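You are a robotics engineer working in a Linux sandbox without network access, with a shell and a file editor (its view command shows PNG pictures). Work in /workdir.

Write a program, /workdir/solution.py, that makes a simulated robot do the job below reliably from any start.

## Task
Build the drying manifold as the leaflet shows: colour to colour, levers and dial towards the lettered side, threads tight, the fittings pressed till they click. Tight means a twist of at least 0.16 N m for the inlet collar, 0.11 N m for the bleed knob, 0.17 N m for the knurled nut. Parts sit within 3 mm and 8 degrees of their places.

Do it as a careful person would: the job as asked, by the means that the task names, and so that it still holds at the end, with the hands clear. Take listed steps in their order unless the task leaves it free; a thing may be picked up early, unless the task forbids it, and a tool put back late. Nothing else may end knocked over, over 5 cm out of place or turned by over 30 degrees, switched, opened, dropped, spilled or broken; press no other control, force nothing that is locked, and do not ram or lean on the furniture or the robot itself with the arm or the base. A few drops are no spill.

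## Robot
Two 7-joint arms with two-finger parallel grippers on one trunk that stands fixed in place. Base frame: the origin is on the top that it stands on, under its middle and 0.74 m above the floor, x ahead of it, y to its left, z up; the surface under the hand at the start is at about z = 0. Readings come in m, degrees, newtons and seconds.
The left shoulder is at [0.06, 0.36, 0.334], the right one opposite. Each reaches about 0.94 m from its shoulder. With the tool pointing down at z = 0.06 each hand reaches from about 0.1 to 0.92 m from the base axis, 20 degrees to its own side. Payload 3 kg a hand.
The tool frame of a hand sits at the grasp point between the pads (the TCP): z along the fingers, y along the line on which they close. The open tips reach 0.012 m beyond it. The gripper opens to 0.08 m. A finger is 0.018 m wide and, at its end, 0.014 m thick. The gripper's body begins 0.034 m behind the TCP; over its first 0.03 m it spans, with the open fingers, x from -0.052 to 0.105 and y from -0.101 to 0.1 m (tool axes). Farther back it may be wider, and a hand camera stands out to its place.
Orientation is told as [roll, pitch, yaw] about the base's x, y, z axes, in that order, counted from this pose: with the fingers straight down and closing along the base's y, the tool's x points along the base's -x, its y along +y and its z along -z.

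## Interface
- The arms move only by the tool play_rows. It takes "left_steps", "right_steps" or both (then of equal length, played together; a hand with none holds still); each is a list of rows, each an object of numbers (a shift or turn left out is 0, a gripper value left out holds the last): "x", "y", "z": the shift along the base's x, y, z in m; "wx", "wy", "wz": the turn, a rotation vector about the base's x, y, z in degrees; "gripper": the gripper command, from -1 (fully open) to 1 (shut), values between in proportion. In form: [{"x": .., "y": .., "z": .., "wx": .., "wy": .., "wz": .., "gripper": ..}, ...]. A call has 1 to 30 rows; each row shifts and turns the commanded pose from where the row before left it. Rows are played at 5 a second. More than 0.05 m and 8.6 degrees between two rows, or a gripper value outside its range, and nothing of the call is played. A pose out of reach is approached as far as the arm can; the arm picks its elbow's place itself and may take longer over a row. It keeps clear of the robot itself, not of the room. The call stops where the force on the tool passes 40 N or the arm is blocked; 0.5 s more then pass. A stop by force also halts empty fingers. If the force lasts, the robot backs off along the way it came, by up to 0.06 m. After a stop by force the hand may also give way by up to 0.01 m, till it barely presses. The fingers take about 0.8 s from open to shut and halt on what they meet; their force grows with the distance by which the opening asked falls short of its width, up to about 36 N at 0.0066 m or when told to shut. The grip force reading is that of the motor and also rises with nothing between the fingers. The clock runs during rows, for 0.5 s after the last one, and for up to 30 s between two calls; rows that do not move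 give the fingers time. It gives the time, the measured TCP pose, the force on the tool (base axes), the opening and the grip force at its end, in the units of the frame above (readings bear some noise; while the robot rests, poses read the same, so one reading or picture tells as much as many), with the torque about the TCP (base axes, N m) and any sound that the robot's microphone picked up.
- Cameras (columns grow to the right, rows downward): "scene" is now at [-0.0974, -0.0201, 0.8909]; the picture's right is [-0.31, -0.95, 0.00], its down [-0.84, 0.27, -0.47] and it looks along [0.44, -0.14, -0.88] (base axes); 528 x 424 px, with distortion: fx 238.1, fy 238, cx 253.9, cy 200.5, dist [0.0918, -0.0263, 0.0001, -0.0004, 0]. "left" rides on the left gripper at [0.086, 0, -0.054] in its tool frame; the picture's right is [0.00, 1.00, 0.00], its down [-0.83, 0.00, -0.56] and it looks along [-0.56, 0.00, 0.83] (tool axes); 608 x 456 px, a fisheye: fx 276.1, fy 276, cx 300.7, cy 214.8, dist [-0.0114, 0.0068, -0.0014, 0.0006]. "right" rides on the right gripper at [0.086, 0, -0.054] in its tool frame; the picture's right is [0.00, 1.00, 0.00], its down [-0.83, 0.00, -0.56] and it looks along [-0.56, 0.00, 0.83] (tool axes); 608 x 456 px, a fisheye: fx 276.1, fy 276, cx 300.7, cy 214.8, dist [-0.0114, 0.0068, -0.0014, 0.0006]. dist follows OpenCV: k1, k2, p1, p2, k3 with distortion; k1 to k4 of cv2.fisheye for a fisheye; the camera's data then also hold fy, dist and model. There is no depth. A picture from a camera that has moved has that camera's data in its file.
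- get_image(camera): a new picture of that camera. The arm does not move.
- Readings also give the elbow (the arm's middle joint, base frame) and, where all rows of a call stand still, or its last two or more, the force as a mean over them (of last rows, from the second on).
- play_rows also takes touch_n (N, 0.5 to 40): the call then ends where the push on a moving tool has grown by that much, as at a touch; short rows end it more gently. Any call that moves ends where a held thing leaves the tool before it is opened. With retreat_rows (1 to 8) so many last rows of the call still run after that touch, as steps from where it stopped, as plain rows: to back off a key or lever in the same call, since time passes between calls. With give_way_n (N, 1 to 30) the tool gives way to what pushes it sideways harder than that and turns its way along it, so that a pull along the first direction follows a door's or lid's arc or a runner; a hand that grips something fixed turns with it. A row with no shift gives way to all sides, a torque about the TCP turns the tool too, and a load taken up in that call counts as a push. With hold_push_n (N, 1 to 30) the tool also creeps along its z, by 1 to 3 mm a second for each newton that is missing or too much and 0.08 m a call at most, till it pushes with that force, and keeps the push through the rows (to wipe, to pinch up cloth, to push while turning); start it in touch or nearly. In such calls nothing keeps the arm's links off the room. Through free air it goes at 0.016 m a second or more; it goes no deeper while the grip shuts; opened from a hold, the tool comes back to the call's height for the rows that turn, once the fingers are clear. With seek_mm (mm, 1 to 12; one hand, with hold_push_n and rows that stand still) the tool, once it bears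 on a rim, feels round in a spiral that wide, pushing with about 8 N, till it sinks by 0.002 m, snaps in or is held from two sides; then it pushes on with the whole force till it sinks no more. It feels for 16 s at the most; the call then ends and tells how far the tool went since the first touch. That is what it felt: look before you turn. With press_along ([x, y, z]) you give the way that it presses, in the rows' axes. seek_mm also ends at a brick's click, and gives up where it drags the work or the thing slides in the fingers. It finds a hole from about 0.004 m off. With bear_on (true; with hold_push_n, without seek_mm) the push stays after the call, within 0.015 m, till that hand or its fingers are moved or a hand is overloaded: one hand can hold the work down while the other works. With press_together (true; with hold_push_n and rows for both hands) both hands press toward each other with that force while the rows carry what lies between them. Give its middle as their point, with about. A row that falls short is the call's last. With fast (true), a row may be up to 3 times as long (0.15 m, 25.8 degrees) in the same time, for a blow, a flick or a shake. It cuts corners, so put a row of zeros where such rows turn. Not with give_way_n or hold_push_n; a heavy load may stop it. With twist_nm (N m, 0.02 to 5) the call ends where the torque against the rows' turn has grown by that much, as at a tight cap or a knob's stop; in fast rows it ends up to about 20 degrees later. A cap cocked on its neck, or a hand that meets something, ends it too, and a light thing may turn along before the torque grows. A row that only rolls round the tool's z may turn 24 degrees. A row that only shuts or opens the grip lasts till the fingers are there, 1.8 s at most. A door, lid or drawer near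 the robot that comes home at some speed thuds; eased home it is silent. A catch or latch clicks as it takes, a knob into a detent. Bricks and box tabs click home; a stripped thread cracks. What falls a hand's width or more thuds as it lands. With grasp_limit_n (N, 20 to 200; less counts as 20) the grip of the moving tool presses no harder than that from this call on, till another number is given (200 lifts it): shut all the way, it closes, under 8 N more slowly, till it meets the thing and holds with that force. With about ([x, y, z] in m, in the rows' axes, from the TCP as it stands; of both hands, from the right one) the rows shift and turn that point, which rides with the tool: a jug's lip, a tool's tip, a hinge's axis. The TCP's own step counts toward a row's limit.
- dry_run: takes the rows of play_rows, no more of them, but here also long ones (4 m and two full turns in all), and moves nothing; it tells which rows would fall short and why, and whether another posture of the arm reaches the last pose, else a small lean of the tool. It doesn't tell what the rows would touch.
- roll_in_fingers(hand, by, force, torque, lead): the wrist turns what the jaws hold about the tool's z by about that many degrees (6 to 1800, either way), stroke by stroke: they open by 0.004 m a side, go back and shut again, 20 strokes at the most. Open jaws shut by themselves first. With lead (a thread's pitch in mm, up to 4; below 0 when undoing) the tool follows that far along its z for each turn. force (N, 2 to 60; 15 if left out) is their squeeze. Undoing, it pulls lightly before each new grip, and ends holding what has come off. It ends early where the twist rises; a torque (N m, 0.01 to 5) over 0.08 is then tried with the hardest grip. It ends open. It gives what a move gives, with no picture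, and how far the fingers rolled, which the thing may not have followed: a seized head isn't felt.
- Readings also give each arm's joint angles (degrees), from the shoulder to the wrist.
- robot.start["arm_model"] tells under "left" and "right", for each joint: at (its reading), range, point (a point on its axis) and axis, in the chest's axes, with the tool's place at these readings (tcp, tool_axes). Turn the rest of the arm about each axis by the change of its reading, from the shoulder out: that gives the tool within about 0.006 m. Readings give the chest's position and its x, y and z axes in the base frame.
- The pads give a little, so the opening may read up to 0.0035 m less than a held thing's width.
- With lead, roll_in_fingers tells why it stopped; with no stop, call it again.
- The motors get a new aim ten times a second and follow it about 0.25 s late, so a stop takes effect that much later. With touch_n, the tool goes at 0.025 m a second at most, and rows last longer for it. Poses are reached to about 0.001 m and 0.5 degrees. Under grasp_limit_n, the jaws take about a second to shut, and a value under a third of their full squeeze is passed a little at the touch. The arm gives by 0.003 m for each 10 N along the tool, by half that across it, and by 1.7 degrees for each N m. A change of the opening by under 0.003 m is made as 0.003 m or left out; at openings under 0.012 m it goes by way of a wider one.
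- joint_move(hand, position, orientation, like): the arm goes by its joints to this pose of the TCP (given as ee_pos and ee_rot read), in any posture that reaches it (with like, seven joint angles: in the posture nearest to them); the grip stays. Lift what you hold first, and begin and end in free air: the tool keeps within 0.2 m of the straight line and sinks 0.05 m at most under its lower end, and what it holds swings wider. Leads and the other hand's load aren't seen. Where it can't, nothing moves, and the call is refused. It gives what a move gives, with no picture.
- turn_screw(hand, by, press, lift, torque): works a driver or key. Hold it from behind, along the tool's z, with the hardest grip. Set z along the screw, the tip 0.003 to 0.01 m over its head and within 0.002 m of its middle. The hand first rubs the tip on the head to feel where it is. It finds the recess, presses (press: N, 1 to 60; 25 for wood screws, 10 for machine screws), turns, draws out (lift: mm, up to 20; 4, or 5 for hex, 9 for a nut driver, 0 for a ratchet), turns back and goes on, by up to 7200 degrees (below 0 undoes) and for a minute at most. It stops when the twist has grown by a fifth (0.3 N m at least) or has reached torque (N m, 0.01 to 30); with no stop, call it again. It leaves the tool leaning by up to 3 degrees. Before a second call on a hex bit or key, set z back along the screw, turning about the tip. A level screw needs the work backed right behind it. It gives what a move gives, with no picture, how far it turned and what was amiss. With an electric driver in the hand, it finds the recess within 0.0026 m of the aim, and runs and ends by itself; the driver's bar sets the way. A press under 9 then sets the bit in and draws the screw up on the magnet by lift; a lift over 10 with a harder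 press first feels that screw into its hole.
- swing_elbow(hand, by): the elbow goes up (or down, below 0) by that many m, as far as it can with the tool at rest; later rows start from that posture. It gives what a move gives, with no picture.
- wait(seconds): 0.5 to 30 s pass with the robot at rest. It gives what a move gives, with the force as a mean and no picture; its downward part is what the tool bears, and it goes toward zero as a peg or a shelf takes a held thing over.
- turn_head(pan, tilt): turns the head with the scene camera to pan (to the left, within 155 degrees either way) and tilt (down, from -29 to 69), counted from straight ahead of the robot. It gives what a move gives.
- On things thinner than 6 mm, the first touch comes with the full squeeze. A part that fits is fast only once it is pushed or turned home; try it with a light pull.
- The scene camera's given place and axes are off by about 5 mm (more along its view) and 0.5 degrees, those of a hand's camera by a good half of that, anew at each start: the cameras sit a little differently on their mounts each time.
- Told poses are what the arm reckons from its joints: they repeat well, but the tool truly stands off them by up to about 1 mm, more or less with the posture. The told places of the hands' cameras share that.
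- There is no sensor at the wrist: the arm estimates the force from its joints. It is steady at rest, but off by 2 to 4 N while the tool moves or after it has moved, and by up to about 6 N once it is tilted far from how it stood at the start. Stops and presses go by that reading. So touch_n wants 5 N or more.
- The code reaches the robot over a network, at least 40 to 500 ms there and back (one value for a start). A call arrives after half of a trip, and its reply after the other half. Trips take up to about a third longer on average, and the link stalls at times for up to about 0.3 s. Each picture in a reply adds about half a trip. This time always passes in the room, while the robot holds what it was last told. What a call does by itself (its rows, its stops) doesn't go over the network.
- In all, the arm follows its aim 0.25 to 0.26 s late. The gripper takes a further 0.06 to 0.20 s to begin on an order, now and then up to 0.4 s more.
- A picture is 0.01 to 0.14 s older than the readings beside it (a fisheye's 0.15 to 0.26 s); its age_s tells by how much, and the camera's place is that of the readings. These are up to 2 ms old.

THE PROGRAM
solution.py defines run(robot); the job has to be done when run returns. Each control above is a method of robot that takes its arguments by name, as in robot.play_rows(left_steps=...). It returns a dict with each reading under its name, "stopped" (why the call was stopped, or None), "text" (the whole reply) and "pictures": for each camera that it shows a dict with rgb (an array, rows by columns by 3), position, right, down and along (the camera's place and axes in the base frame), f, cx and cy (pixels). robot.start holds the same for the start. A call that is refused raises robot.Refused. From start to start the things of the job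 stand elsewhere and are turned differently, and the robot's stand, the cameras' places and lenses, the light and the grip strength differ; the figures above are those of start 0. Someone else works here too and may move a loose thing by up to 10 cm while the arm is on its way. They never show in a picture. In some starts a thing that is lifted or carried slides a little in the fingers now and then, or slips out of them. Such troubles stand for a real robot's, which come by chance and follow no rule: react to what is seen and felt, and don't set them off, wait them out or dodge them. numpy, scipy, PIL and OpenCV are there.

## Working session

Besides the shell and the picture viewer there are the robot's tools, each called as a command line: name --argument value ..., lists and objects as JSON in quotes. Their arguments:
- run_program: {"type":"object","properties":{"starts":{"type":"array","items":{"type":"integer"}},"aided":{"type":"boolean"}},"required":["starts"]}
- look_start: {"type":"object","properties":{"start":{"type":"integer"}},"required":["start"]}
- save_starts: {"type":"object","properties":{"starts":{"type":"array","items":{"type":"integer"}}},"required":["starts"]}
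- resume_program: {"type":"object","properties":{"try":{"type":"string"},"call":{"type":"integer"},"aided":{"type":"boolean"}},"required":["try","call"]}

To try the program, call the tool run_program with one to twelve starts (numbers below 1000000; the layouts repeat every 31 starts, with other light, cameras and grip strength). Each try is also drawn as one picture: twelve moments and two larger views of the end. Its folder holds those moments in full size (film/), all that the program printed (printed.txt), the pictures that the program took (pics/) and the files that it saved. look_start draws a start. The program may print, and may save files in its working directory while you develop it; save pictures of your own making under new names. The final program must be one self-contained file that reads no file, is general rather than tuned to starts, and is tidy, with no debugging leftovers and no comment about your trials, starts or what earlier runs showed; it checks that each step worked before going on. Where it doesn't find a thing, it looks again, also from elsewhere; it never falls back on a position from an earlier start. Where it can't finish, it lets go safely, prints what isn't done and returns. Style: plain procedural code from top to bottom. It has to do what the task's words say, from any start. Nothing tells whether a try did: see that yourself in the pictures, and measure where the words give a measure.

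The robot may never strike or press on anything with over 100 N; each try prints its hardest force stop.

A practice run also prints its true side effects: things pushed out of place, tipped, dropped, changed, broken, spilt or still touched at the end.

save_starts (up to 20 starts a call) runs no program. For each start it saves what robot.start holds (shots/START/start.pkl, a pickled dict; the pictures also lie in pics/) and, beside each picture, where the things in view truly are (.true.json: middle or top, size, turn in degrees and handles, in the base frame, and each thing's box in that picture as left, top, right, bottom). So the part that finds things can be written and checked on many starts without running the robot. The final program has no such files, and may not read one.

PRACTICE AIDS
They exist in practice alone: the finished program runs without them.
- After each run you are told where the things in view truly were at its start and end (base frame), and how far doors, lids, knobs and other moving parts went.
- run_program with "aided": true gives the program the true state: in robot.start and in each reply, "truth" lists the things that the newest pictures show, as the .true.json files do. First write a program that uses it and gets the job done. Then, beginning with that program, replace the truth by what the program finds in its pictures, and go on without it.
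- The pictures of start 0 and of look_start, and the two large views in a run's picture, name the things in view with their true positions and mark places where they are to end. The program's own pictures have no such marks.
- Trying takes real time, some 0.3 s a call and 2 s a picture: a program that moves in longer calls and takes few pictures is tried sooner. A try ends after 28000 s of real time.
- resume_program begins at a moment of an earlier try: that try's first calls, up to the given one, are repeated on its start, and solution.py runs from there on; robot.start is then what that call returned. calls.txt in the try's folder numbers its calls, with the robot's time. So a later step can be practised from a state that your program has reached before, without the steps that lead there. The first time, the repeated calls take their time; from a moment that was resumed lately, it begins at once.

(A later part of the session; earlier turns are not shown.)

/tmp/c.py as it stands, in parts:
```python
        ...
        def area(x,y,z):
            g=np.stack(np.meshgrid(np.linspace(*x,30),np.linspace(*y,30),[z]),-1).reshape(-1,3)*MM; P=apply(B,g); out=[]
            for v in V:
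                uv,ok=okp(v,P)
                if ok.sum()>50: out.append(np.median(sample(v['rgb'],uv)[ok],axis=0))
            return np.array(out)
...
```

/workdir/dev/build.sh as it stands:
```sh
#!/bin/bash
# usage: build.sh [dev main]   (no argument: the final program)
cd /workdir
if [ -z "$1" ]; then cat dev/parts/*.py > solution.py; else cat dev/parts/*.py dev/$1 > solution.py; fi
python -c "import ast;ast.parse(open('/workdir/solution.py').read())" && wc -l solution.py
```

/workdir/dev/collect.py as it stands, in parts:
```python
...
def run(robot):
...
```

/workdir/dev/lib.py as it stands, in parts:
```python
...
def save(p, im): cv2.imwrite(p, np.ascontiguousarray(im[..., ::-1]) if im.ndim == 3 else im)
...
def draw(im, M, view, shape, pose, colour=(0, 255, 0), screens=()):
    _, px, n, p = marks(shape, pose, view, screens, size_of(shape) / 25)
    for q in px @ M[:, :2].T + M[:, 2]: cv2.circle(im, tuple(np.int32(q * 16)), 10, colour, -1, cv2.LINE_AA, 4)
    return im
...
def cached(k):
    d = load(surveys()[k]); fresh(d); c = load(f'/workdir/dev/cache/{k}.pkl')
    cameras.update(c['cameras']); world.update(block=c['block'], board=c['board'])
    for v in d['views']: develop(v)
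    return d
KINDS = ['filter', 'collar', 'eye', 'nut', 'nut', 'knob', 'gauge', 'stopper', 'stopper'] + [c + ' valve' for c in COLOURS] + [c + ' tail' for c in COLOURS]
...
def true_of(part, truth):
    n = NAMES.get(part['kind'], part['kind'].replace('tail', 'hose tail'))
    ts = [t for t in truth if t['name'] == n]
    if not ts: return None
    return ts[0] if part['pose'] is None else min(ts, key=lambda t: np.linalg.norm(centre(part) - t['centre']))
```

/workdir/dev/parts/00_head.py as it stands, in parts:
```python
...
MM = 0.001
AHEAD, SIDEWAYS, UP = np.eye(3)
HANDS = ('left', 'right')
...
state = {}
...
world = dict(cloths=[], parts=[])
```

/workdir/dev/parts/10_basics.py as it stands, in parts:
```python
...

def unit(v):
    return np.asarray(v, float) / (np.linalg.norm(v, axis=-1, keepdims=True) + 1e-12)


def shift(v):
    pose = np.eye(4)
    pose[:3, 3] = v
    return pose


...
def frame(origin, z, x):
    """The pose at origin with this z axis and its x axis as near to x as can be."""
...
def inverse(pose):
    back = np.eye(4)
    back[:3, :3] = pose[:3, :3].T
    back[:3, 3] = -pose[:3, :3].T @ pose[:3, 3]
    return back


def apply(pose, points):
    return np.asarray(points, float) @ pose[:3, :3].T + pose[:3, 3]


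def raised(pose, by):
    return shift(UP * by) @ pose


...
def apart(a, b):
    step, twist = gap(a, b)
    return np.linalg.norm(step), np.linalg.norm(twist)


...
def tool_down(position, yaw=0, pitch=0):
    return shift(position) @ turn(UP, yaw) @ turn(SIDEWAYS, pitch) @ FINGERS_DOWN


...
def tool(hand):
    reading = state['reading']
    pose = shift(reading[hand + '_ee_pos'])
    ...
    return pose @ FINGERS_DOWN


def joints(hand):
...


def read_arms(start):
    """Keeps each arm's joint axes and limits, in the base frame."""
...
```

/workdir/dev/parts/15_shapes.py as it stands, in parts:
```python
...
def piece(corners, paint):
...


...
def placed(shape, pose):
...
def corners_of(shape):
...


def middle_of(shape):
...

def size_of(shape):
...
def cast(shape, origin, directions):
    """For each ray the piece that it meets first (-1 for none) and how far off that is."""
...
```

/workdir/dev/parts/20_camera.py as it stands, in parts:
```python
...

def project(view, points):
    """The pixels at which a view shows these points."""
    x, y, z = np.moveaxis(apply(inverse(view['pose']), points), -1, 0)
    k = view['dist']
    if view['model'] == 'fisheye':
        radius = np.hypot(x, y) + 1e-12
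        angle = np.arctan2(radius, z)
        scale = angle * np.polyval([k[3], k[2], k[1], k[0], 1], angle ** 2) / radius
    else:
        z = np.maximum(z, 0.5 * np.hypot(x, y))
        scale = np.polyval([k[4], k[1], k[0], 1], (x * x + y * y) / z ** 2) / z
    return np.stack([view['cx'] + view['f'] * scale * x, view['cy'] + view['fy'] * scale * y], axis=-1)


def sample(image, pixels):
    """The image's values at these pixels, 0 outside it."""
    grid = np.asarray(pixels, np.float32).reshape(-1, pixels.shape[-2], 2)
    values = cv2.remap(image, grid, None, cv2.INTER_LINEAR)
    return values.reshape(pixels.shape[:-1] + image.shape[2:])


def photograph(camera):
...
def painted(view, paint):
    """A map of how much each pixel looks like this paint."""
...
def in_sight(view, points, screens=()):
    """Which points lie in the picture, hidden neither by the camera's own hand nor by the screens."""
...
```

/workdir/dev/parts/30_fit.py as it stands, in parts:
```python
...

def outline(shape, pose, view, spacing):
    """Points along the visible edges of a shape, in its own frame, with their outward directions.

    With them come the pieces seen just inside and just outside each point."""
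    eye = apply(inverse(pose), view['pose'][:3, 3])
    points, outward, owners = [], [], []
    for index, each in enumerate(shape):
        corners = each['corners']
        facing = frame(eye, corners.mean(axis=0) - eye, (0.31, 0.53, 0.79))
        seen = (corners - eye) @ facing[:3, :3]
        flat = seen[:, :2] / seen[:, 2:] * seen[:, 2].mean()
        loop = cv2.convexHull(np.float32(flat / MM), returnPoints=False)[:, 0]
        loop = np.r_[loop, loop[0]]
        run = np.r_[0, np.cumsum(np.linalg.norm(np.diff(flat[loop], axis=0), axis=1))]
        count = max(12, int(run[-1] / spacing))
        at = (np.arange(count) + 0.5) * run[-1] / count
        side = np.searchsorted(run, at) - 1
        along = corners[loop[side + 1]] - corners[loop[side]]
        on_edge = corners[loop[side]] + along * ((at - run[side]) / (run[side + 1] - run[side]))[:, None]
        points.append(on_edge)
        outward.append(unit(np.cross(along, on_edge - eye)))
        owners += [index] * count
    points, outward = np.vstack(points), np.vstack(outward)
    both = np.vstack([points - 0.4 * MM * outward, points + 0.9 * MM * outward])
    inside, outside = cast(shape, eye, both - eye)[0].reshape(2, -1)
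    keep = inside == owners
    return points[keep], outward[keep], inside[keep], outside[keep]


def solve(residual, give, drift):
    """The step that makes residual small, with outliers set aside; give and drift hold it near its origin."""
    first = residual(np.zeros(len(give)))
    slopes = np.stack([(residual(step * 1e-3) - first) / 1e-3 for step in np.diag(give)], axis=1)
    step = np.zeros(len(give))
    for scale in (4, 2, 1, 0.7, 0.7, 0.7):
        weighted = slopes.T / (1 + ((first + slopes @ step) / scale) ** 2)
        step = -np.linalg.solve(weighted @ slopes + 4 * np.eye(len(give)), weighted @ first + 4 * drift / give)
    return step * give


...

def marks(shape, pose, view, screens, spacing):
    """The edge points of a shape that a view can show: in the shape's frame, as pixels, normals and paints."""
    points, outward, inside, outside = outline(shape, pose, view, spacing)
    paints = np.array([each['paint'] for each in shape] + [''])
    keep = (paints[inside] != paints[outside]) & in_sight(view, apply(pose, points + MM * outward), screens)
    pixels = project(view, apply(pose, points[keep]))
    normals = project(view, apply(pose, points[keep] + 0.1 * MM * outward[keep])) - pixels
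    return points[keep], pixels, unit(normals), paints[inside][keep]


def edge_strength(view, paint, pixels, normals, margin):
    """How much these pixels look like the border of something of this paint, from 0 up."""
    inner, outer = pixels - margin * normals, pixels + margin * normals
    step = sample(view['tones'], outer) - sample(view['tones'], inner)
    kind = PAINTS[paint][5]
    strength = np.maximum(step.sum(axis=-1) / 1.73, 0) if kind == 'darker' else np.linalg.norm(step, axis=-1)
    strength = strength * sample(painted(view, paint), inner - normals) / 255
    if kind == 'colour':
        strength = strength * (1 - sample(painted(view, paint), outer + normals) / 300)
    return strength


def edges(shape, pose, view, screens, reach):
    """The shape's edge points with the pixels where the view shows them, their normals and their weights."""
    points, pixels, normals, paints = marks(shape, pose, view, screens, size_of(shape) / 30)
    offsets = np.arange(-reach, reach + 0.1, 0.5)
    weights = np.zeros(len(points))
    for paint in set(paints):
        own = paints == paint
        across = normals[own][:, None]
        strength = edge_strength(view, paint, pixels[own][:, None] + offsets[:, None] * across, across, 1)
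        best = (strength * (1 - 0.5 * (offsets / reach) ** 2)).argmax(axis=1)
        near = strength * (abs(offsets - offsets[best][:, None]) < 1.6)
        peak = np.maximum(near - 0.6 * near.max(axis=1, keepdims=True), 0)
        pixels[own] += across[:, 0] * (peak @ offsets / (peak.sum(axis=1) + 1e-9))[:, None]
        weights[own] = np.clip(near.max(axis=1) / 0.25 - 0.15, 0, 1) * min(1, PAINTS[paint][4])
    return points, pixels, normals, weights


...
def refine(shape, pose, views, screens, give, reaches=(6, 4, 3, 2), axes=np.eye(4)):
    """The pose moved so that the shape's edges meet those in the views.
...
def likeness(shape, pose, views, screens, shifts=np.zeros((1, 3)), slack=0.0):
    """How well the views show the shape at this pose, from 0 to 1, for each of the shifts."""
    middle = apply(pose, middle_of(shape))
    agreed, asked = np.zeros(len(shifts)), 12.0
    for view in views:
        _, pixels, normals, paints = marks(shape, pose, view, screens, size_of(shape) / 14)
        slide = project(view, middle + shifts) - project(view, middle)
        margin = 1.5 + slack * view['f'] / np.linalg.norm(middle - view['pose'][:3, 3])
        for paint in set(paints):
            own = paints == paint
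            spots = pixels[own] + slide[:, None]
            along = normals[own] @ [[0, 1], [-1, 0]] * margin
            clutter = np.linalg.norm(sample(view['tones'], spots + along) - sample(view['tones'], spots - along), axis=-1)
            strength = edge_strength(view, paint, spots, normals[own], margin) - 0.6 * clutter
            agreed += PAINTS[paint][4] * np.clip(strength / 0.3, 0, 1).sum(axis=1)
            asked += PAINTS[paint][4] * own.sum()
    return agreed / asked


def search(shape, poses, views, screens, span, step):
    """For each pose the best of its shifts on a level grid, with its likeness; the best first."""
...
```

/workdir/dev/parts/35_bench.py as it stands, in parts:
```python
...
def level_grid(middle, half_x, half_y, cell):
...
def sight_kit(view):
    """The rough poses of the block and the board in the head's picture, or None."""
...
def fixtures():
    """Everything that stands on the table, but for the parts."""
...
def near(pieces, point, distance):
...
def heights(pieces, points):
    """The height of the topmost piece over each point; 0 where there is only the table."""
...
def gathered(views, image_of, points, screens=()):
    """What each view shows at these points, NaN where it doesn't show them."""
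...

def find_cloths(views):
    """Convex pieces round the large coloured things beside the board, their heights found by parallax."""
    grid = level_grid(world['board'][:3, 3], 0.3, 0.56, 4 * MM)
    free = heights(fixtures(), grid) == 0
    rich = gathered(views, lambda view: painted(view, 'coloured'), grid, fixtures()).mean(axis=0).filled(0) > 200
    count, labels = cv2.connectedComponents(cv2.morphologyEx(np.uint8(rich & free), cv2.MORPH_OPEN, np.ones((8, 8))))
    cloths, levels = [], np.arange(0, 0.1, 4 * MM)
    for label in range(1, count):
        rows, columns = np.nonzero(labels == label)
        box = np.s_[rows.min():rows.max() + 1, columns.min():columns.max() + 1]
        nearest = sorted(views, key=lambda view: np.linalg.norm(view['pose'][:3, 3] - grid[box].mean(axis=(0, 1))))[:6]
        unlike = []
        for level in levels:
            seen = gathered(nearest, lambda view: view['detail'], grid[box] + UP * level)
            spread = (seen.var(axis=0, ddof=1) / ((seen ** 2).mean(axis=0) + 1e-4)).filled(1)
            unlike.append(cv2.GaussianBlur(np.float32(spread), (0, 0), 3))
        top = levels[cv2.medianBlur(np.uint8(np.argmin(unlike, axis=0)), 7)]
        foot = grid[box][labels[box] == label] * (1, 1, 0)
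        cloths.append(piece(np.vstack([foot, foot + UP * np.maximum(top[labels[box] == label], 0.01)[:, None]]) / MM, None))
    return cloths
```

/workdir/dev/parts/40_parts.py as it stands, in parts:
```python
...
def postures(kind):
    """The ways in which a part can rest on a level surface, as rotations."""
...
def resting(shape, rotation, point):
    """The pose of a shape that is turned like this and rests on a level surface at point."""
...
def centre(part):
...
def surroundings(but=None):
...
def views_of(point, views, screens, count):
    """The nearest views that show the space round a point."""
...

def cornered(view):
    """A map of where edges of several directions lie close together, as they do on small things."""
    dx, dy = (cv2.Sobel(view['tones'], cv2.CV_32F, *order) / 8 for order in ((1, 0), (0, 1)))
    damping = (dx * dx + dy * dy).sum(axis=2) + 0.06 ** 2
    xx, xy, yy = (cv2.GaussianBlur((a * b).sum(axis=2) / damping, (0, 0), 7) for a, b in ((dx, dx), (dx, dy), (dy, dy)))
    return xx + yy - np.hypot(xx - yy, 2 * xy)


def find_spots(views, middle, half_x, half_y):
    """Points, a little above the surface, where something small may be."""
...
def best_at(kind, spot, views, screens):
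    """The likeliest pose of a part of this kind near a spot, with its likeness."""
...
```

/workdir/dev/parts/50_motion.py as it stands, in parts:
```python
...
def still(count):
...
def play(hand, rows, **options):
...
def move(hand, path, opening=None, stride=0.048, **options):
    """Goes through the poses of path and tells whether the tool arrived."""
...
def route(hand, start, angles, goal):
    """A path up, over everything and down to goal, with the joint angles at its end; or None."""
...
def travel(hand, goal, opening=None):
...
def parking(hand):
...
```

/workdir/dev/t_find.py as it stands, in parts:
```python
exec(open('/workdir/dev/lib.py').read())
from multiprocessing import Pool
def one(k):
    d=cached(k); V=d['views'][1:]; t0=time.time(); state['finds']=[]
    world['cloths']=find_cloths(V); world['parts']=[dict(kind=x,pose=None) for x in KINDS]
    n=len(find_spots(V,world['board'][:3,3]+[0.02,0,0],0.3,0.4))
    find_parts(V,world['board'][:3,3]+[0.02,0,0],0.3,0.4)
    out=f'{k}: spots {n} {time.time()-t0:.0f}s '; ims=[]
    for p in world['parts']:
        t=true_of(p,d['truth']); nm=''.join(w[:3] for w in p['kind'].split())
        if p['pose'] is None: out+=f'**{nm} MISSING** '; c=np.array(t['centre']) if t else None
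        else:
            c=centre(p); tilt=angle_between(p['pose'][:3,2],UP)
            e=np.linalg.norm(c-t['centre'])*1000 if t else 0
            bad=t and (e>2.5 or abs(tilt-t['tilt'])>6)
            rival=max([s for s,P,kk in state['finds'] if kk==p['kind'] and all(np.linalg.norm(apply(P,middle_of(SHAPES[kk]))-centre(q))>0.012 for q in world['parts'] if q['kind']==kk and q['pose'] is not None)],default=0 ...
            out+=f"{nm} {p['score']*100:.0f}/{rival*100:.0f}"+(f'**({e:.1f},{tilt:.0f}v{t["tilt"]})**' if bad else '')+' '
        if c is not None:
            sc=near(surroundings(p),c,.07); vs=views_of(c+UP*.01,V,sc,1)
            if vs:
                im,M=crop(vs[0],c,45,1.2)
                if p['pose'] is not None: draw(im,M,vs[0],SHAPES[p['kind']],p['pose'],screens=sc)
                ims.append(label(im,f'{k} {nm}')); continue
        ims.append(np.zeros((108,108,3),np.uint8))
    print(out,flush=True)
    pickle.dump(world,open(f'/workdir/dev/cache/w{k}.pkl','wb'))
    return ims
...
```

View /tmp/a.png

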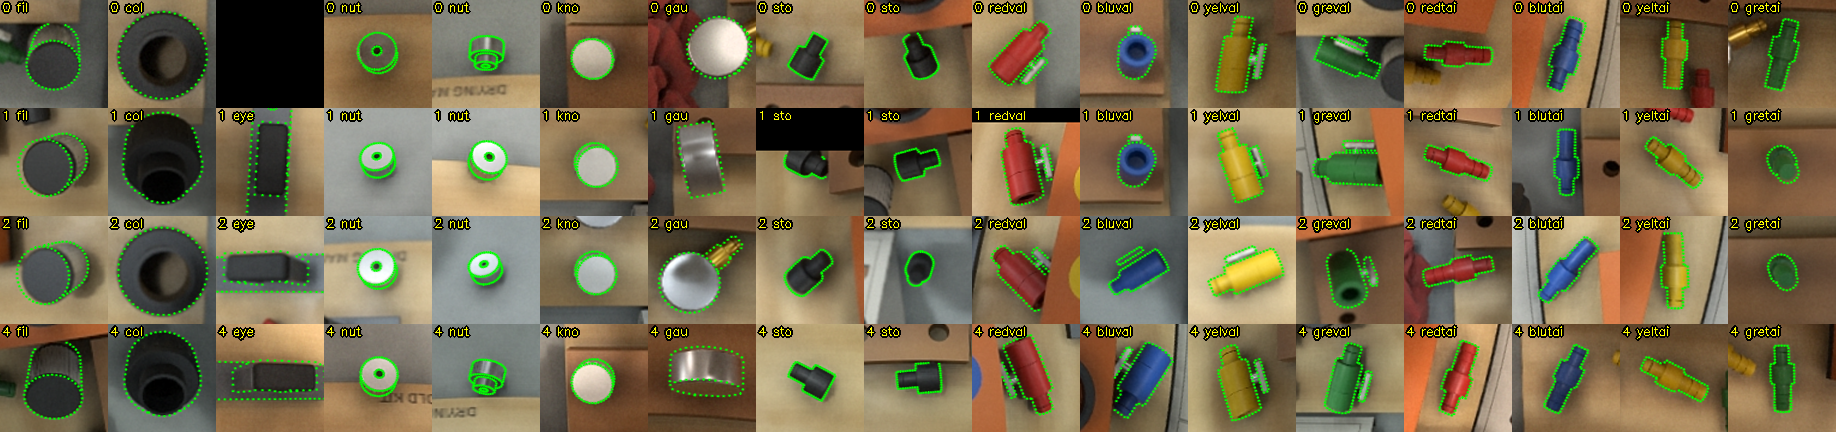

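```bash
cd /workdir && cat > /tmp/p.py <<'E'
exec(open('/workdir/dev/lib.py').read())
import cProfile,pstats
d=cached(2); V=d['views'][1:]
world['cloths']=find_cloths(V); world['parts']=[dict(kind=x,pose=None) for x in KINDS]
S=find_spots(V,world['board'][:3,3]+[0.02,0,0],0.3,0.4)
grid=level_grid(world['board'][:3,3]+[0.02,0,0],0.3,0.4,3*MM); solid=surroundings(); grid[...,2]=heights(solid,grid)+.01
busy=gathered(V,cornered,grid,solid).mean(axis=0).filled(0)
im=cv2.resize(np.uint8(np.clip(busy*600,0,255)),None,fx=5,fy=5); im=np.dstack([im]*3)
for s in S:
    i=np.round((s[:2]-grid[0,0,:2])/.003).astype(int); cv2.putText(im,f'{busy[i[0],i[1]]*100:.0f}',(i[1]*5,i[0]*5),0,.5,(255,60,0),2)
save('/tmp/a.png',im)
def go():
    for s in S[:6]:
        sc=near(surroundings(),s,.07); vs=views_of(s+UP*.01,V,sc,4)
        for k in ('red valve','nut'): best_at(k,s,vs,sc)
cProfile.run('go()','/tmp/prof'); pstats.Stats('/tmp/prof').sort_stats('cumtime').print_stats(22)
E
python /tmp/p.py | cut -c1-130 | tail -28
```

```text
   Ordered by: cumulative time
   List reduced from 168 to 22 due to restriction <22>

   ncalls  tottime  percall  cumtime  percall filename:lineno(function)
        1    0.000    0.000    9.369    9.369 {built-in method builtins.exec}
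        1    0.000    0.000    9.369    9.369 <string>:1(<module>)
        1    0.000    0.000    9.369    9.369 /tmp/p.py:12(go)
       12    0.004    0.000    9.341    0.778 /workdir/dev/parts/40_parts.py:77(best_at)
      782    0.445    0.001    6.249    0.008 /workdir/dev/parts/30_fit.py:107(likeness)
       24    0.013    0.001    5.807    0.242 /workdir/dev/parts/30_fit.py:126(search)
     1483    0.089    0.000    5.081    0.003 /workdir/dev/parts/30_fit.py:50(marks)
     1483    0.650    0.000    3.895    0.003 /workdir/dev/parts/30_fit.py:5(outline)
       30    0.001    0.000    2.904    0.097 /workdir/dev/parts/40_parts.py:69(settle)
       30    0.004    0.000    2.893    0.096 /workdir/dev/parts/30_fit.py:94(refine)
      432    0.120    0.000    2.151    0.005 /workdir/dev/parts/30_fit.py:72(edges)
     3437    0.254    0.000    1.658    0.000 /workdir/dev/parts/30_fit.py:60(edge_strength)
     9647    0.278    0.000    1.012    0.000 /workdir/dev/parts/20_camera.py:5(project)
     6869    0.109    0.000    0.970    0.000 /workdir/dev/parts/10_basics.py:21(frame)
    15906    0.065    0.000    0.955    0.000 /workdir/dev/parts/20_camera.py:19(sample)
     3038    0.744    0.000    0.931    0.000 /workdir/dev/parts/15_shapes.py:48(cast)
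   110944    0.867    0.000    0.867    0.000 {method 'reduce' of 'numpy.ufunc' objects}
    15906    0.787    0.000    0.787    0.000 {remap}
     1555    0.066    0.000    0.735    0.000 /workdir/dev/parts/20_camera.py:68(in_sight)
```

View /tmp/a.png

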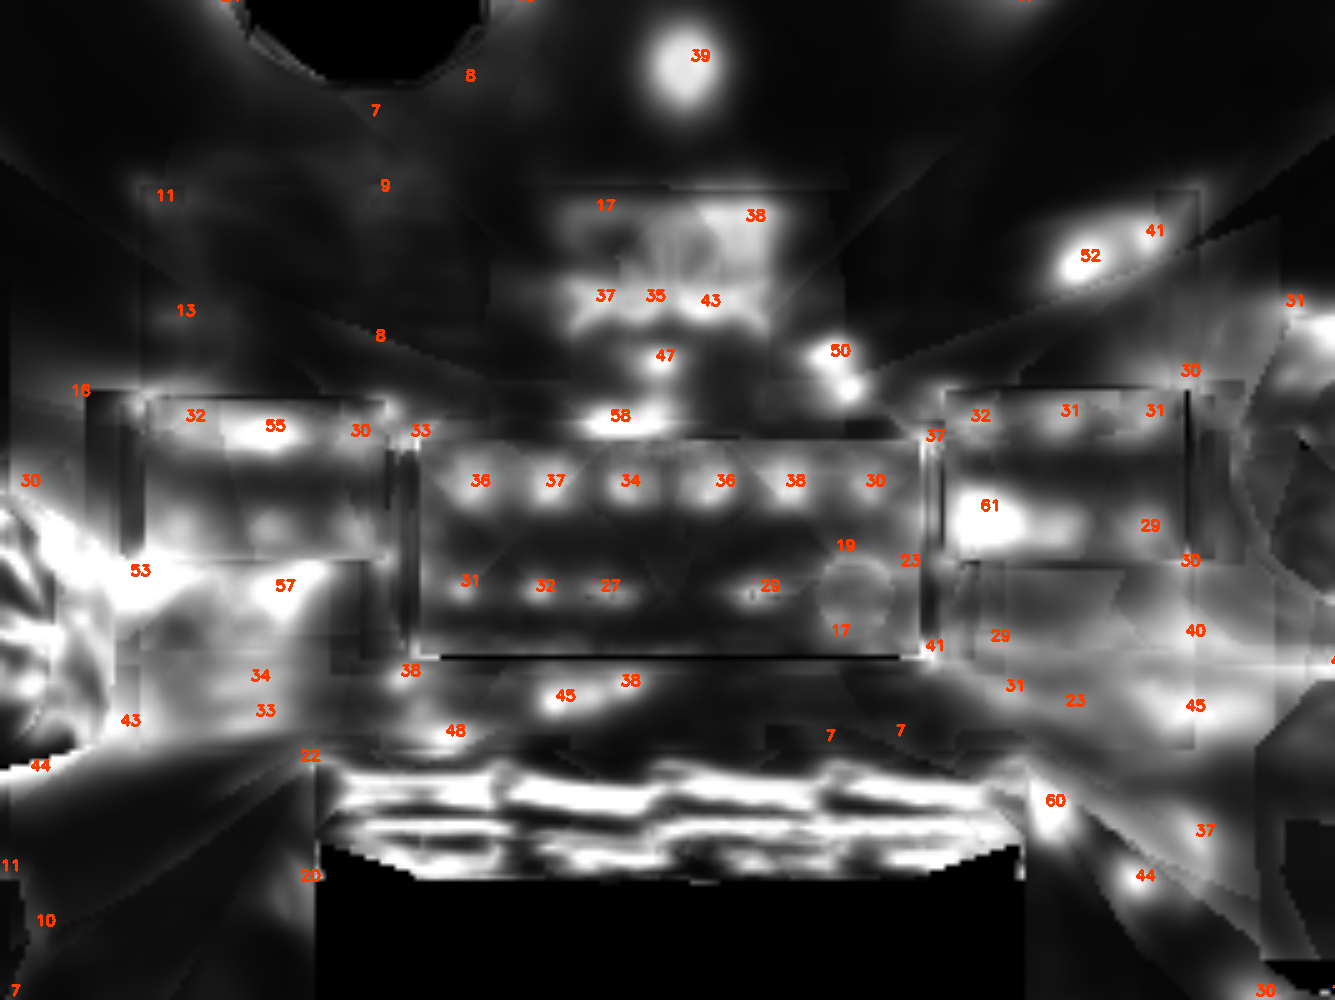

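```bash
cd /workdir && python - <<'E'
import re
def sub(path, a, b, new):
    s=open(path).read(); i=s.index(a); j=s.index(b,i) if b else len(s)
    open(path,'w').write(s[:i]+new+s[j:])
P='/workdir/dev/parts/'
sub(P+'10_basics.py','def unit(','def shift(','''def length(v):
    return np.sqrt(np.einsum('...i,...i', v, v))


def unit(v):
    return np.asarray(v, float) / (length(v)[..., None] + 1e-12)


def cross(a, b):
    a, b = np.asarray(a), np.asarray(b)
    return a[..., [1, 2, 0]] * b[..., [2, 0, 1]] - a[..., [2, 0, 1]] * b[..., [1, 2, 0]]


''')
sub(P+'20_camera.py','def project(','def sample(','''def project(view, points):
    """The pixels at which a view shows these points."""
    seen = (points - view['pose'][:3, 3]) @ view['pose'][:3, :3]
    radius, depth, k = length(seen[..., :2]) + 1e-12, seen[..., 2], view['dist']
    if view['model'] == 'fisheye':
        angle = np.arctan2(radius, depth)
        square = angle * angle
        scale = angle * (1 + square * (k[0] + square * (k[1] + square * (k[2] + square * k[3])))) / radius
    else:
        depth = np.maximum(depth, 0.6 * radius)
        square = (radius / depth) ** 2
        scale = (1 + square * (k[0] + square * (k[1] + square * k[4]))) / depth
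    return seen[..., :2] * scale[..., None] * (view['f'], view['fy']) + (view['cx'], view['cy'])


''')
sub(P+'30_fit.py','def outline(','def solve(','''def outline(shape, eye, spacing):
    """Points along the edges of a shape that show from eye, with their outward directions and their paints."""
    facing = frame(eye, middle_of(shape) - eye, (0.31, 0.53, 0.79))[:3, :3]
    points, along, owners = [], [], []
    for index, each in enumerate(shape):
        corners = each['corners']
        seen = (corners - eye) @ facing
        flat = seen[:, :2] * (seen[0, 2] / seen[:, 2:])
        loop = cv2.convexHull(np.float32(flat / MM), returnPoints=False)[:, 0]
        onward = np.roll(loop, -1)
        sides = length(flat[onward] - flat[loop])
        run = np.cumsum(sides)
        count = max(12, int(run[-1] / spacing))
        at = (np.arange(count) + 0.5) * run[-1] / count
        side = np.searchsorted(run, at)
        along.append((corners[onward] - corners[loop])[side])
        points.append(corners[onward[side]] - along[-1] * ((run[side] - at) / sides[side])[:, None])
        owners += [index] * count
    points = np.vstack(points)
    outward = unit(cross(np.vstack(along), points - eye))
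    both = np.vstack([points - 0.4 * MM * outward, points + 0.9 * MM * outward])
    inside, outside = cast(shape, eye, both - eye)[0].reshape(2, -1)
    paints = np.array([each['paint'] for each in shape] + [''])
    keep = (inside == owners) & (paints[inside] != paints[outside])
    return points[keep], outward[keep], paints[inside[keep]]


''')
sub(P+'30_fit.py','def marks(','def edge_strength(','''def marks(shape, pose, view, screens, spacing):
    """A shape's edge points in a view: in its own frame, as pixels, their normals, their paints, and the share hidden."""
    points, outward, paints = outline(shape, apply(inverse(pose), view['pose'][:3, 3]), spacing)
    keep = in_sight(view, apply(pose, points + MM * outward), screens)
    pixels, beside = project(view, apply(pose, np.stack([points[keep], (points + 0.1 * MM * outward)[keep]])))
    return points[keep], pixels, unit(beside - pixels), paints[keep], (~keep).sum()


''')
s=open(P+'30_fit.py').read()
s=s.replace("points, pixels, normals, paints = marks(","points, pixels, normals, paints, _ = marks(")
s=s.replace("_, pixels, normals, paints = marks(shape, pose, view, screens, size_of(shape) / 14)","_, pixels, normals, paints, hidden = marks(shape, pose, view, screens, size_of(shape) / 14)\n        agreed, asked = agreed + 0.15 * hidden, asked + 0.5 * hidden")
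s=s.replace("np.linalg.norm(step, axis=-1)","length(step)").replace("clutter = np.linalg.norm(sample(view['tones'], spots + along) - sample(view['tones'], spots - along), axis=-1)","clutter = length(sample(view['tones'], spots + along) - sample(view['tones'], spots - along))")
open(P+'30_fit.py','w').write(s)
import glob
for f in glob.glob(P+'*.py'):
    s=open(f).read()
    s=re.sub(r'np\.linalg\.norm\((.*?), axis=-?1\)',r'length(\1)',s); s=s.replace('np.linalg.norm(','length(').replace('np.cross(','cross(')
    open(f,'w').write(s)
sub(P+'40_parts.py','def cornered(',None,'''def salience(view, paint):
    """A map of where a part of this paint may be; bare metal shows as edges of several directions close together."""
    if paint != 'steel':
        return painted(view, paint) / np.float32(255)
    dx, dy = (cv2.Sobel(view['tones'], cv2.CV_32F, *order) / 8 for order in ((1, 0), (0, 1)))
    damping = ((dx * dx + dy * dy).sum(axis=2) + 0.05 ** 2) * 255 / (cv2.dilate(painted(view, paint), np.ones((3, 3))) + 1.0)
    xx, xy, yy = (cv2.GaussianBlur((a * b).sum(axis=2) / damping, (0, 0), 7) for a, b in ((dx, dx), (dx, dy), (dy, dy)))
    return 2 * (xx + yy - np.hypot(xx - yy, 2 * xy))


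def supports():
    return placed(BOARD, world['board']) + placed(BLOCK_BODY, world['block'])


def find_spots(views, paints, middle, half_x, half_y):
    """For each paint the points, a little above the surface, where a part of it may be."""
    grid = level_grid(middle, half_x, half_y, 3 * MM)
    solid = surroundings()
    ground = heights(solid, grid)
    grid[..., 2] = ground + 0.008
    free = ground <= heights(supports(), grid) + MM
    weights = [in_sight(view, grid.reshape(-1, 3), solid).reshape(free.shape) / length(grid - view['pose'][:3, 3]) ** 5
               for view in views]
    spots = {}
    for paint in paints:
        fused = sum(weight * sample(salience(view, paint), project(view, grid)) for view, weight in zip(views, weights))
        fused = cv2.GaussianBlur(np.float32(free * fused / (sum(weights) + 10)), (0, 0), 2.2)
        spots[paint] = grid[(fused >= cv2.dilate(fused, np.ones((11, 11)))) & (fused > 0.28)]
    return spots


def grounded(shape, pose):
    """The pose raised or lowered till the shape rests on what is under its middle; a stem may stand in a rack."""
    ground = heights(supports(), apply(pose, [shape[0]['corners'].mean(axis=0)]))[0]
    if BOARD_TOP + MM < ground < BLOCK_TOP - 0.01 and pose[2, 2] > 0.9 and pose[2, 3] < ground - 4 * MM:
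        ground = RACK_FLOOR
    return raised(pose, ground - apply(pose, corners_of(shape))[:, 2].min())


def settle(kind, pose, views, screens, reaches=(6, 4, 3, 2)):
    """Refines a resting part's pose; it may lean only where it lies over a step."""
    shape = SHAPES[kind]
    ground = heights(supports(), apply(pose, corners_of(shape)))
    leaning = np.ptp(ground) > 3 * MM and len(views) > 1
    lean = (3 * MM, 8, 8) if leaning else (1e-6, 1e-3, 1e-3)
    return refine(shape, pose, views, screens, (5 * MM, 5 * MM, *lean, 10), reaches)


def best_at(kind, spot, views, screens):
    """The likeliest pose of a part of this kind near a spot, with its likeness."""
    shape = SHAPES[kind]
    ground = heights(supports(), spot[None])[0]
    poses = [resting(shape, way, np.r_[spot[:2], ground]) for way in postures(kind)]
    if BOARD_TOP + MM < ground < BLOCK_TOP - 0.01:
        poses += [resting(shape, way, np.r_[spot[:2], RACK_FLOOR]) for way in postures(kind) if way[2, 2] > 0.9]
    found = search(shape, poses, views[:1], screens, 3 * MM * (4 + int(size_of(shape) / 0.014)), 3 * MM)
    chosen = [pose for _, pose in found[:5]] + [pose for _, pose in found[5:] if abs(pose[2, 2]) > 0.9][:3]
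    found = search(shape, [grounded(shape, pose) for pose in chosen], views[:3], screens, 9 * MM, 3 * MM)
    poses = [settle(kind, grounded(shape, pose), views, screens) for score, pose in found[:3]
             if score > max(0.3, 0.8 * found[0][0])]
    return max([(likeness(shape, pose, views, screens)[0], pose) for pose in poses],
               key=lambda result: result[0], default=(0, None))


def paint_of(kind):
    return {'filter': 'black', 'eye': 'black', 'nut': 'steel', 'knob': 'steel', 'gauge': 'steel'}.get(kind, SHAPES[kind][0]['paint'])


def overlaps(kind, pose):
    """Whether a part at this pose would lie inside something else."""
    cores = [each['corners'].mean(axis=0) for each in placed(SHAPES[kind], pose) if np.ptp(each['corners'], axis=0).min() > 5 * MM]
    return any(near(surroundings(), core, -MM) for core in cores if core[2] > RACK_FLOOR + 0.014 or pose[2, 2] < 0.9)


def find_parts(views, middle, half_x, half_y):
    """Gives a pose to each part without one that the views show in this area."""
    for metal in (False, True):
        kinds = sorted({part['kind'] for part in world['parts'] if part['pose'] is None
                        and (paint_of(part['kind']) == 'steel') == metal})
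        finds = []
        for paint, spots in find_spots(views, set(map(paint_of, kinds)), middle, half_x, half_y).items():
            for spot in spots:
                screens = near(surroundings(), spot, 0.07)
                showing = views_of(spot + UP * 0.01, views, screens, 4)
                finds += [(*best_at(kind, spot, showing, screens), kind) for kind in kinds
                          if showing and paint_of(kind) == paint]
                state['n'] = state.get('n', '') + paint[:3]
        for score, pose, kind in sorted(finds, key=lambda find: -find[0]):
            if score > 0.1: state.setdefault('finds', []).append((score, pose, kind))
            part = next((part for part in world['parts'] if part['kind'] == kind and part['pose'] is None), None)
            if part and score > LIKE_ENOUGH and not overlaps(kind, pose):
                part.update(pose=pose, score=score)
''')
s=open('dev/t_find.py').read()
s=s.replace("    n=len(find_spots(V,world['board'][:3,3]+[0.02,0,0],0.3,0.4))\n","    state['n']=''\n")
s=s.replace("spots {n} ","spots {len(state[\"n\"])//3}/{state[\"n\"].count(\"bla\")}/{state[\"n\"].count(\"ste\")} ")
s=s.replace("if kk==p['kind'] and all(np.linalg.norm(apply(P,middle_of(SHAPES[kk]))-centre(q))>0.012 for q in world['parts'] if q['kind']==kk and q['pose'] is not None)]","if kk==p['kind'] and not overlaps(kk,P)]")
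open('dev/t_find.py','w').write(s)
s=open('dev/lib.py').read().replace("_, px, n, p = marks","_, px, n, p, _ = marks"); open('dev/lib.py','w').write(s)
E
grep -n "length(" dev/parts/*.py | grep axis; export OMP_NUM_THREADS=1 OPENBLAS_NUM_THREADS=1; time python dev/t_find.py 0 1 2 4
```

```text
dev/parts/15_shapes.py:45:    return min(length(np.ptp(corners_of(shape), axis=0)), 0.1)
dev/parts/30_fit.py:61:    strength = np.maximum(step.sum(axis=-1) / 1.73, 0) if kind == 'darker' else length(step)
dev/parts/35_bench.py:99:        nearest = sorted(views, key=lambda view: length(view['pose'][:3, 3] - grid[box].mean(axis=(0, 1))))[:6]
1: spots 51/17/18 51s fil 56/33 col 66/0**(3.2,10v12)** eye 80/29 nut 86/86 nut 80/86 kno 76/64 gau 42/31 sto 73/41 sto 71/41 redval 73/19 bluval 70/0 yelval 79/14 greval 68/0 redtai 73/17 blutai 55/0 yeltai 81/25 gretai 61/0 
0: spots 70/31/22 66s fil 41/41 col 64/32 eye 81/35 nut 84/84 nut 66/84 kno 72/46 gau 72/36 sto 76/35 sto 73/35 redval 79/0**(0.9,84v90)** bluval 72/0 yelval 83/16 greval 66/0**(4.2,89v90)** redtai 66/0 blutai 66/0 yeltai 76/20 gretai 75/0 
2: spots 58/26/18 58s fil 64/31 col 70/26**(4.9,3v0)** eye 76/34 nut 88/88 nut 83/88 kno 77/46 gau 68/27 sto 83/35 sto 69/35 redval 71/0 bluval 72/0 yelval 85/15 greval 52/20 redtai 58/0 blutai 77/0 yeltai 81/21 gretai 57/19 
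4: spots 59/27/18 61s fil 57/37 col 65/25 eye 75/28 nut 86/86 nut 60/86 kno 74/71 gau 33/29 sto 88/38 sto 76/38 redval 78/18 bluval 75/21 yelval 88/17 greval 80/17 redtai 70/15 blutai 81/21 yeltai 85/18 gretai 81/19 
real	2m10.109s
user	3m38.701s
sys	0m3.553s
```

```bash
cd /workdir && cat > dev/ed.py <<'E'
P='/workdir/dev/parts/'
def sub(path, a, b, new):
    path=path if path.startswith('/') else P+path
    s=open(path).read(); i=s.index(a); j=s.index(b,i+1) if b else len(s)
    open(path,'w').write(s[:i]+new+s[j:])
def rep(path, a, b, n=1):
    path=path if path.startswith('/') else P+path
    s=open(path).read(); assert s.count(a)>=1, 'not found: '+a[:60]
    assert n!=1 or s.count(a)==1, 'ambiguous: '+a[:60]
    open(path,'w').write(s.replace(a,b))
E
python - <<'E'
exec(open('/workdir/dev/ed.py').read())
sub('40_parts.py','def grounded(','def best_at(','''def ground_under(shape, pose):
    """The lowest level of the surface close under a shape's middle."""
    return heights(supports(), level_grid(apply(pose, shape[0]['corners'].mean(axis=0)), 2 * MM, 2 * MM, 3.9 * MM)).min()


def on_rack(level):
    return BOARD_TOP + MM < level < BLOCK_TOP - 0.01


def grounded(shape, pose):
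    """The pose raised or lowered till the shape rests on what is under its middle; a stem may stand in a rack."""
    ground = ground_under(shape, pose)
    if on_rack(ground) and pose[2, 2] > 0.9 and pose[2, 3] < ground - 4 * MM:
        ground = RACK_FLOOR
    return raised(pose, ground - apply(pose, corners_of(shape))[:, 2].min())


def settle(kind, pose, views, screens):
    """Refines a resting part's pose; it may lean only where it lies over a step."""
    shape = SHAPES[kind]
    pose = refine(shape, pose, views, screens, (5 * MM, 5 * MM, 1e-6, 1e-3, 1e-3, 10), (6, 4))
    inner = apply(pose, 0.9 * corners_of(shape) + 0.1 * middle_of(shape))
    if len(views) > 1 and heights(placed(BOARD, world['board']), inner).max() > ground_under(shape, pose) + MM:
        for _ in range(2):
            pose = grounded(shape, refine(shape, pose, views, screens, (5 * MM, 5 * MM, MM, 8, 8, 10), (5, 3)))
    return refine(shape, pose, views, screens, (5 * MM, 5 * MM, 1e-6, 1e-3, 1e-3, 10), (3, 2))


''')
rep('40_parts.py',"    if BOARD_TOP + MM < ground < BLOCK_TOP - 0.01:\n","    if on_rack(ground):\n")
sub('40_parts.py','def overlaps(','def find_parts(','''def overlaps(kind, pose):
    """Whether a part at this pose would lie inside something else than the board."""
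    solid = surroundings()[len(BOARD):]
    return any(near(solid, each['corners'].mean(axis=0), -MM) for each in placed(SHAPES[kind], pose))


''')
sub('35_bench.py','def find_cloths(',None,'''def find_cloths(pair):
    """Convex pieces round the large coloured things beside the board, from two views taken side by side."""
    grid = level_grid(pair[0]['pose'][:3, 3] * (1, 1, 0), 0.26, 0.2, 4 * MM)
    levels, unlike = np.arange(0, 0.11, 3 * MM), []
    for level in levels:
        one, two = gathered(pair, lambda view: view['detail'], grid + UP * level).filled(0)
        alike, first, second = (cv2.GaussianBlur(product, (0, 0), 3) for product in (one * two, one * one, two * two))
        unlike.append(1 - alike / np.sqrt(first * second + 1e-10))
    grid[..., 2] = levels[cv2.medianBlur(np.uint8(np.argmin(unlike, axis=0)), 7)]
    rich = gathered(pair, lambda view: painted(view, 'coloured'), grid).filled(0).min(axis=0) > 128
    rich &= heights(fixtures(), grid) == 0
    count, labels = cv2.connectedComponents(cv2.morphologyEx(np.uint8(rich), cv2.MORPH_OPEN, np.ones((7, 7))))
    state.setdefault('dbg', []).append(grid[..., 2] * (labels > 0) + 0.005 * (labels > 0))
    tops = [grid[labels == label] + UP * 2 * MM for label in range(1, count)]
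    return [piece(np.vstack([top, top * (1, 1, 0)]) / MM, None) for top in tops]
''')
E
cat > dev/collect.py <<'E'
import pickle
def lift_needed(pose):
    return max(0, (0.33 if pose[0, 3] > 0.53 else 0.16) - pose[2, 3])
def view_pose(cam, yaw, pitch):
    T = tool_down([0, 0, 0], yaw, pitch)
    return shift(np.array(cam) - apply(T, [0.086, 0, -0.054])) @ T
def run(robot):
    state.update(robot=robot, reading=robot.start); read_arms(robot.start)
    views = []
    for h in HANDS:
        move(h, [raised(tool(h), max(0, 0.33 - tool(h)[2, 3]))])
        if not travel(h, parking(h)): print('no park', h)
    views.append(photograph('scene'))
    block, board = sight_kit(views[0]); c = board[:3, 3]
    for h, s in (('left', 1), ('right', -1)):
        for dx, dy, z, yaw, pitch in ((0.14, 0.37, 0.28, 90, 25), (0.08, 0.37, 0.28, 90, 25), (0.07, 0.27, 0.24, 0, 20), (-0.08, 0.27, 0.24, 0, 34), (-0.085, 0.08, 0.24, 0, 34), (0.085, 0.08, 0.24, 0, 15),
                                      (0.05, 0.06, 0.21, 80, 15), (0.05, 0.13, 0.21, -90, 5)):
            T = view_pose([c[0] + dx, c[1] + s * dy, z], s * yaw, pitch)
            home = np.r_[0.42, s * 0.25, T[2, 3]]
            for k in range(8):
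                goal = shift(unit(home - T[:3, 3]) * 0.02 * k) @ T
                way = route(h, tool(h), joints(h), goal)
                if way: break
            else:
                print('no view', h, dx, dy); continue
            ok = move(h, way[0]); play(h, still(1))
            e = apart(tool(h), goal)
            if k or not ok: print(h, dx, dy, 'k', k, ok, np.round(e, 4), np.round(way[1]), joints(h))
            views.append(photograph(h))
        if not travel(h, parking(h)): print('no park', h)
    keep = lambda v: {k: x for k, x in v.items() if k not in ('tones', 'colours', 'paints', 'detail')}
    pickle.dump(dict(views=[keep(v) for v in views], truth=robot.start['truth'], start={k: v for k, v in robot.start.items() if k != 'pictures'}), open('survey.pkl', 'wb'))
E
dev/build.sh collect.py
```

```text
871 solution.py
```

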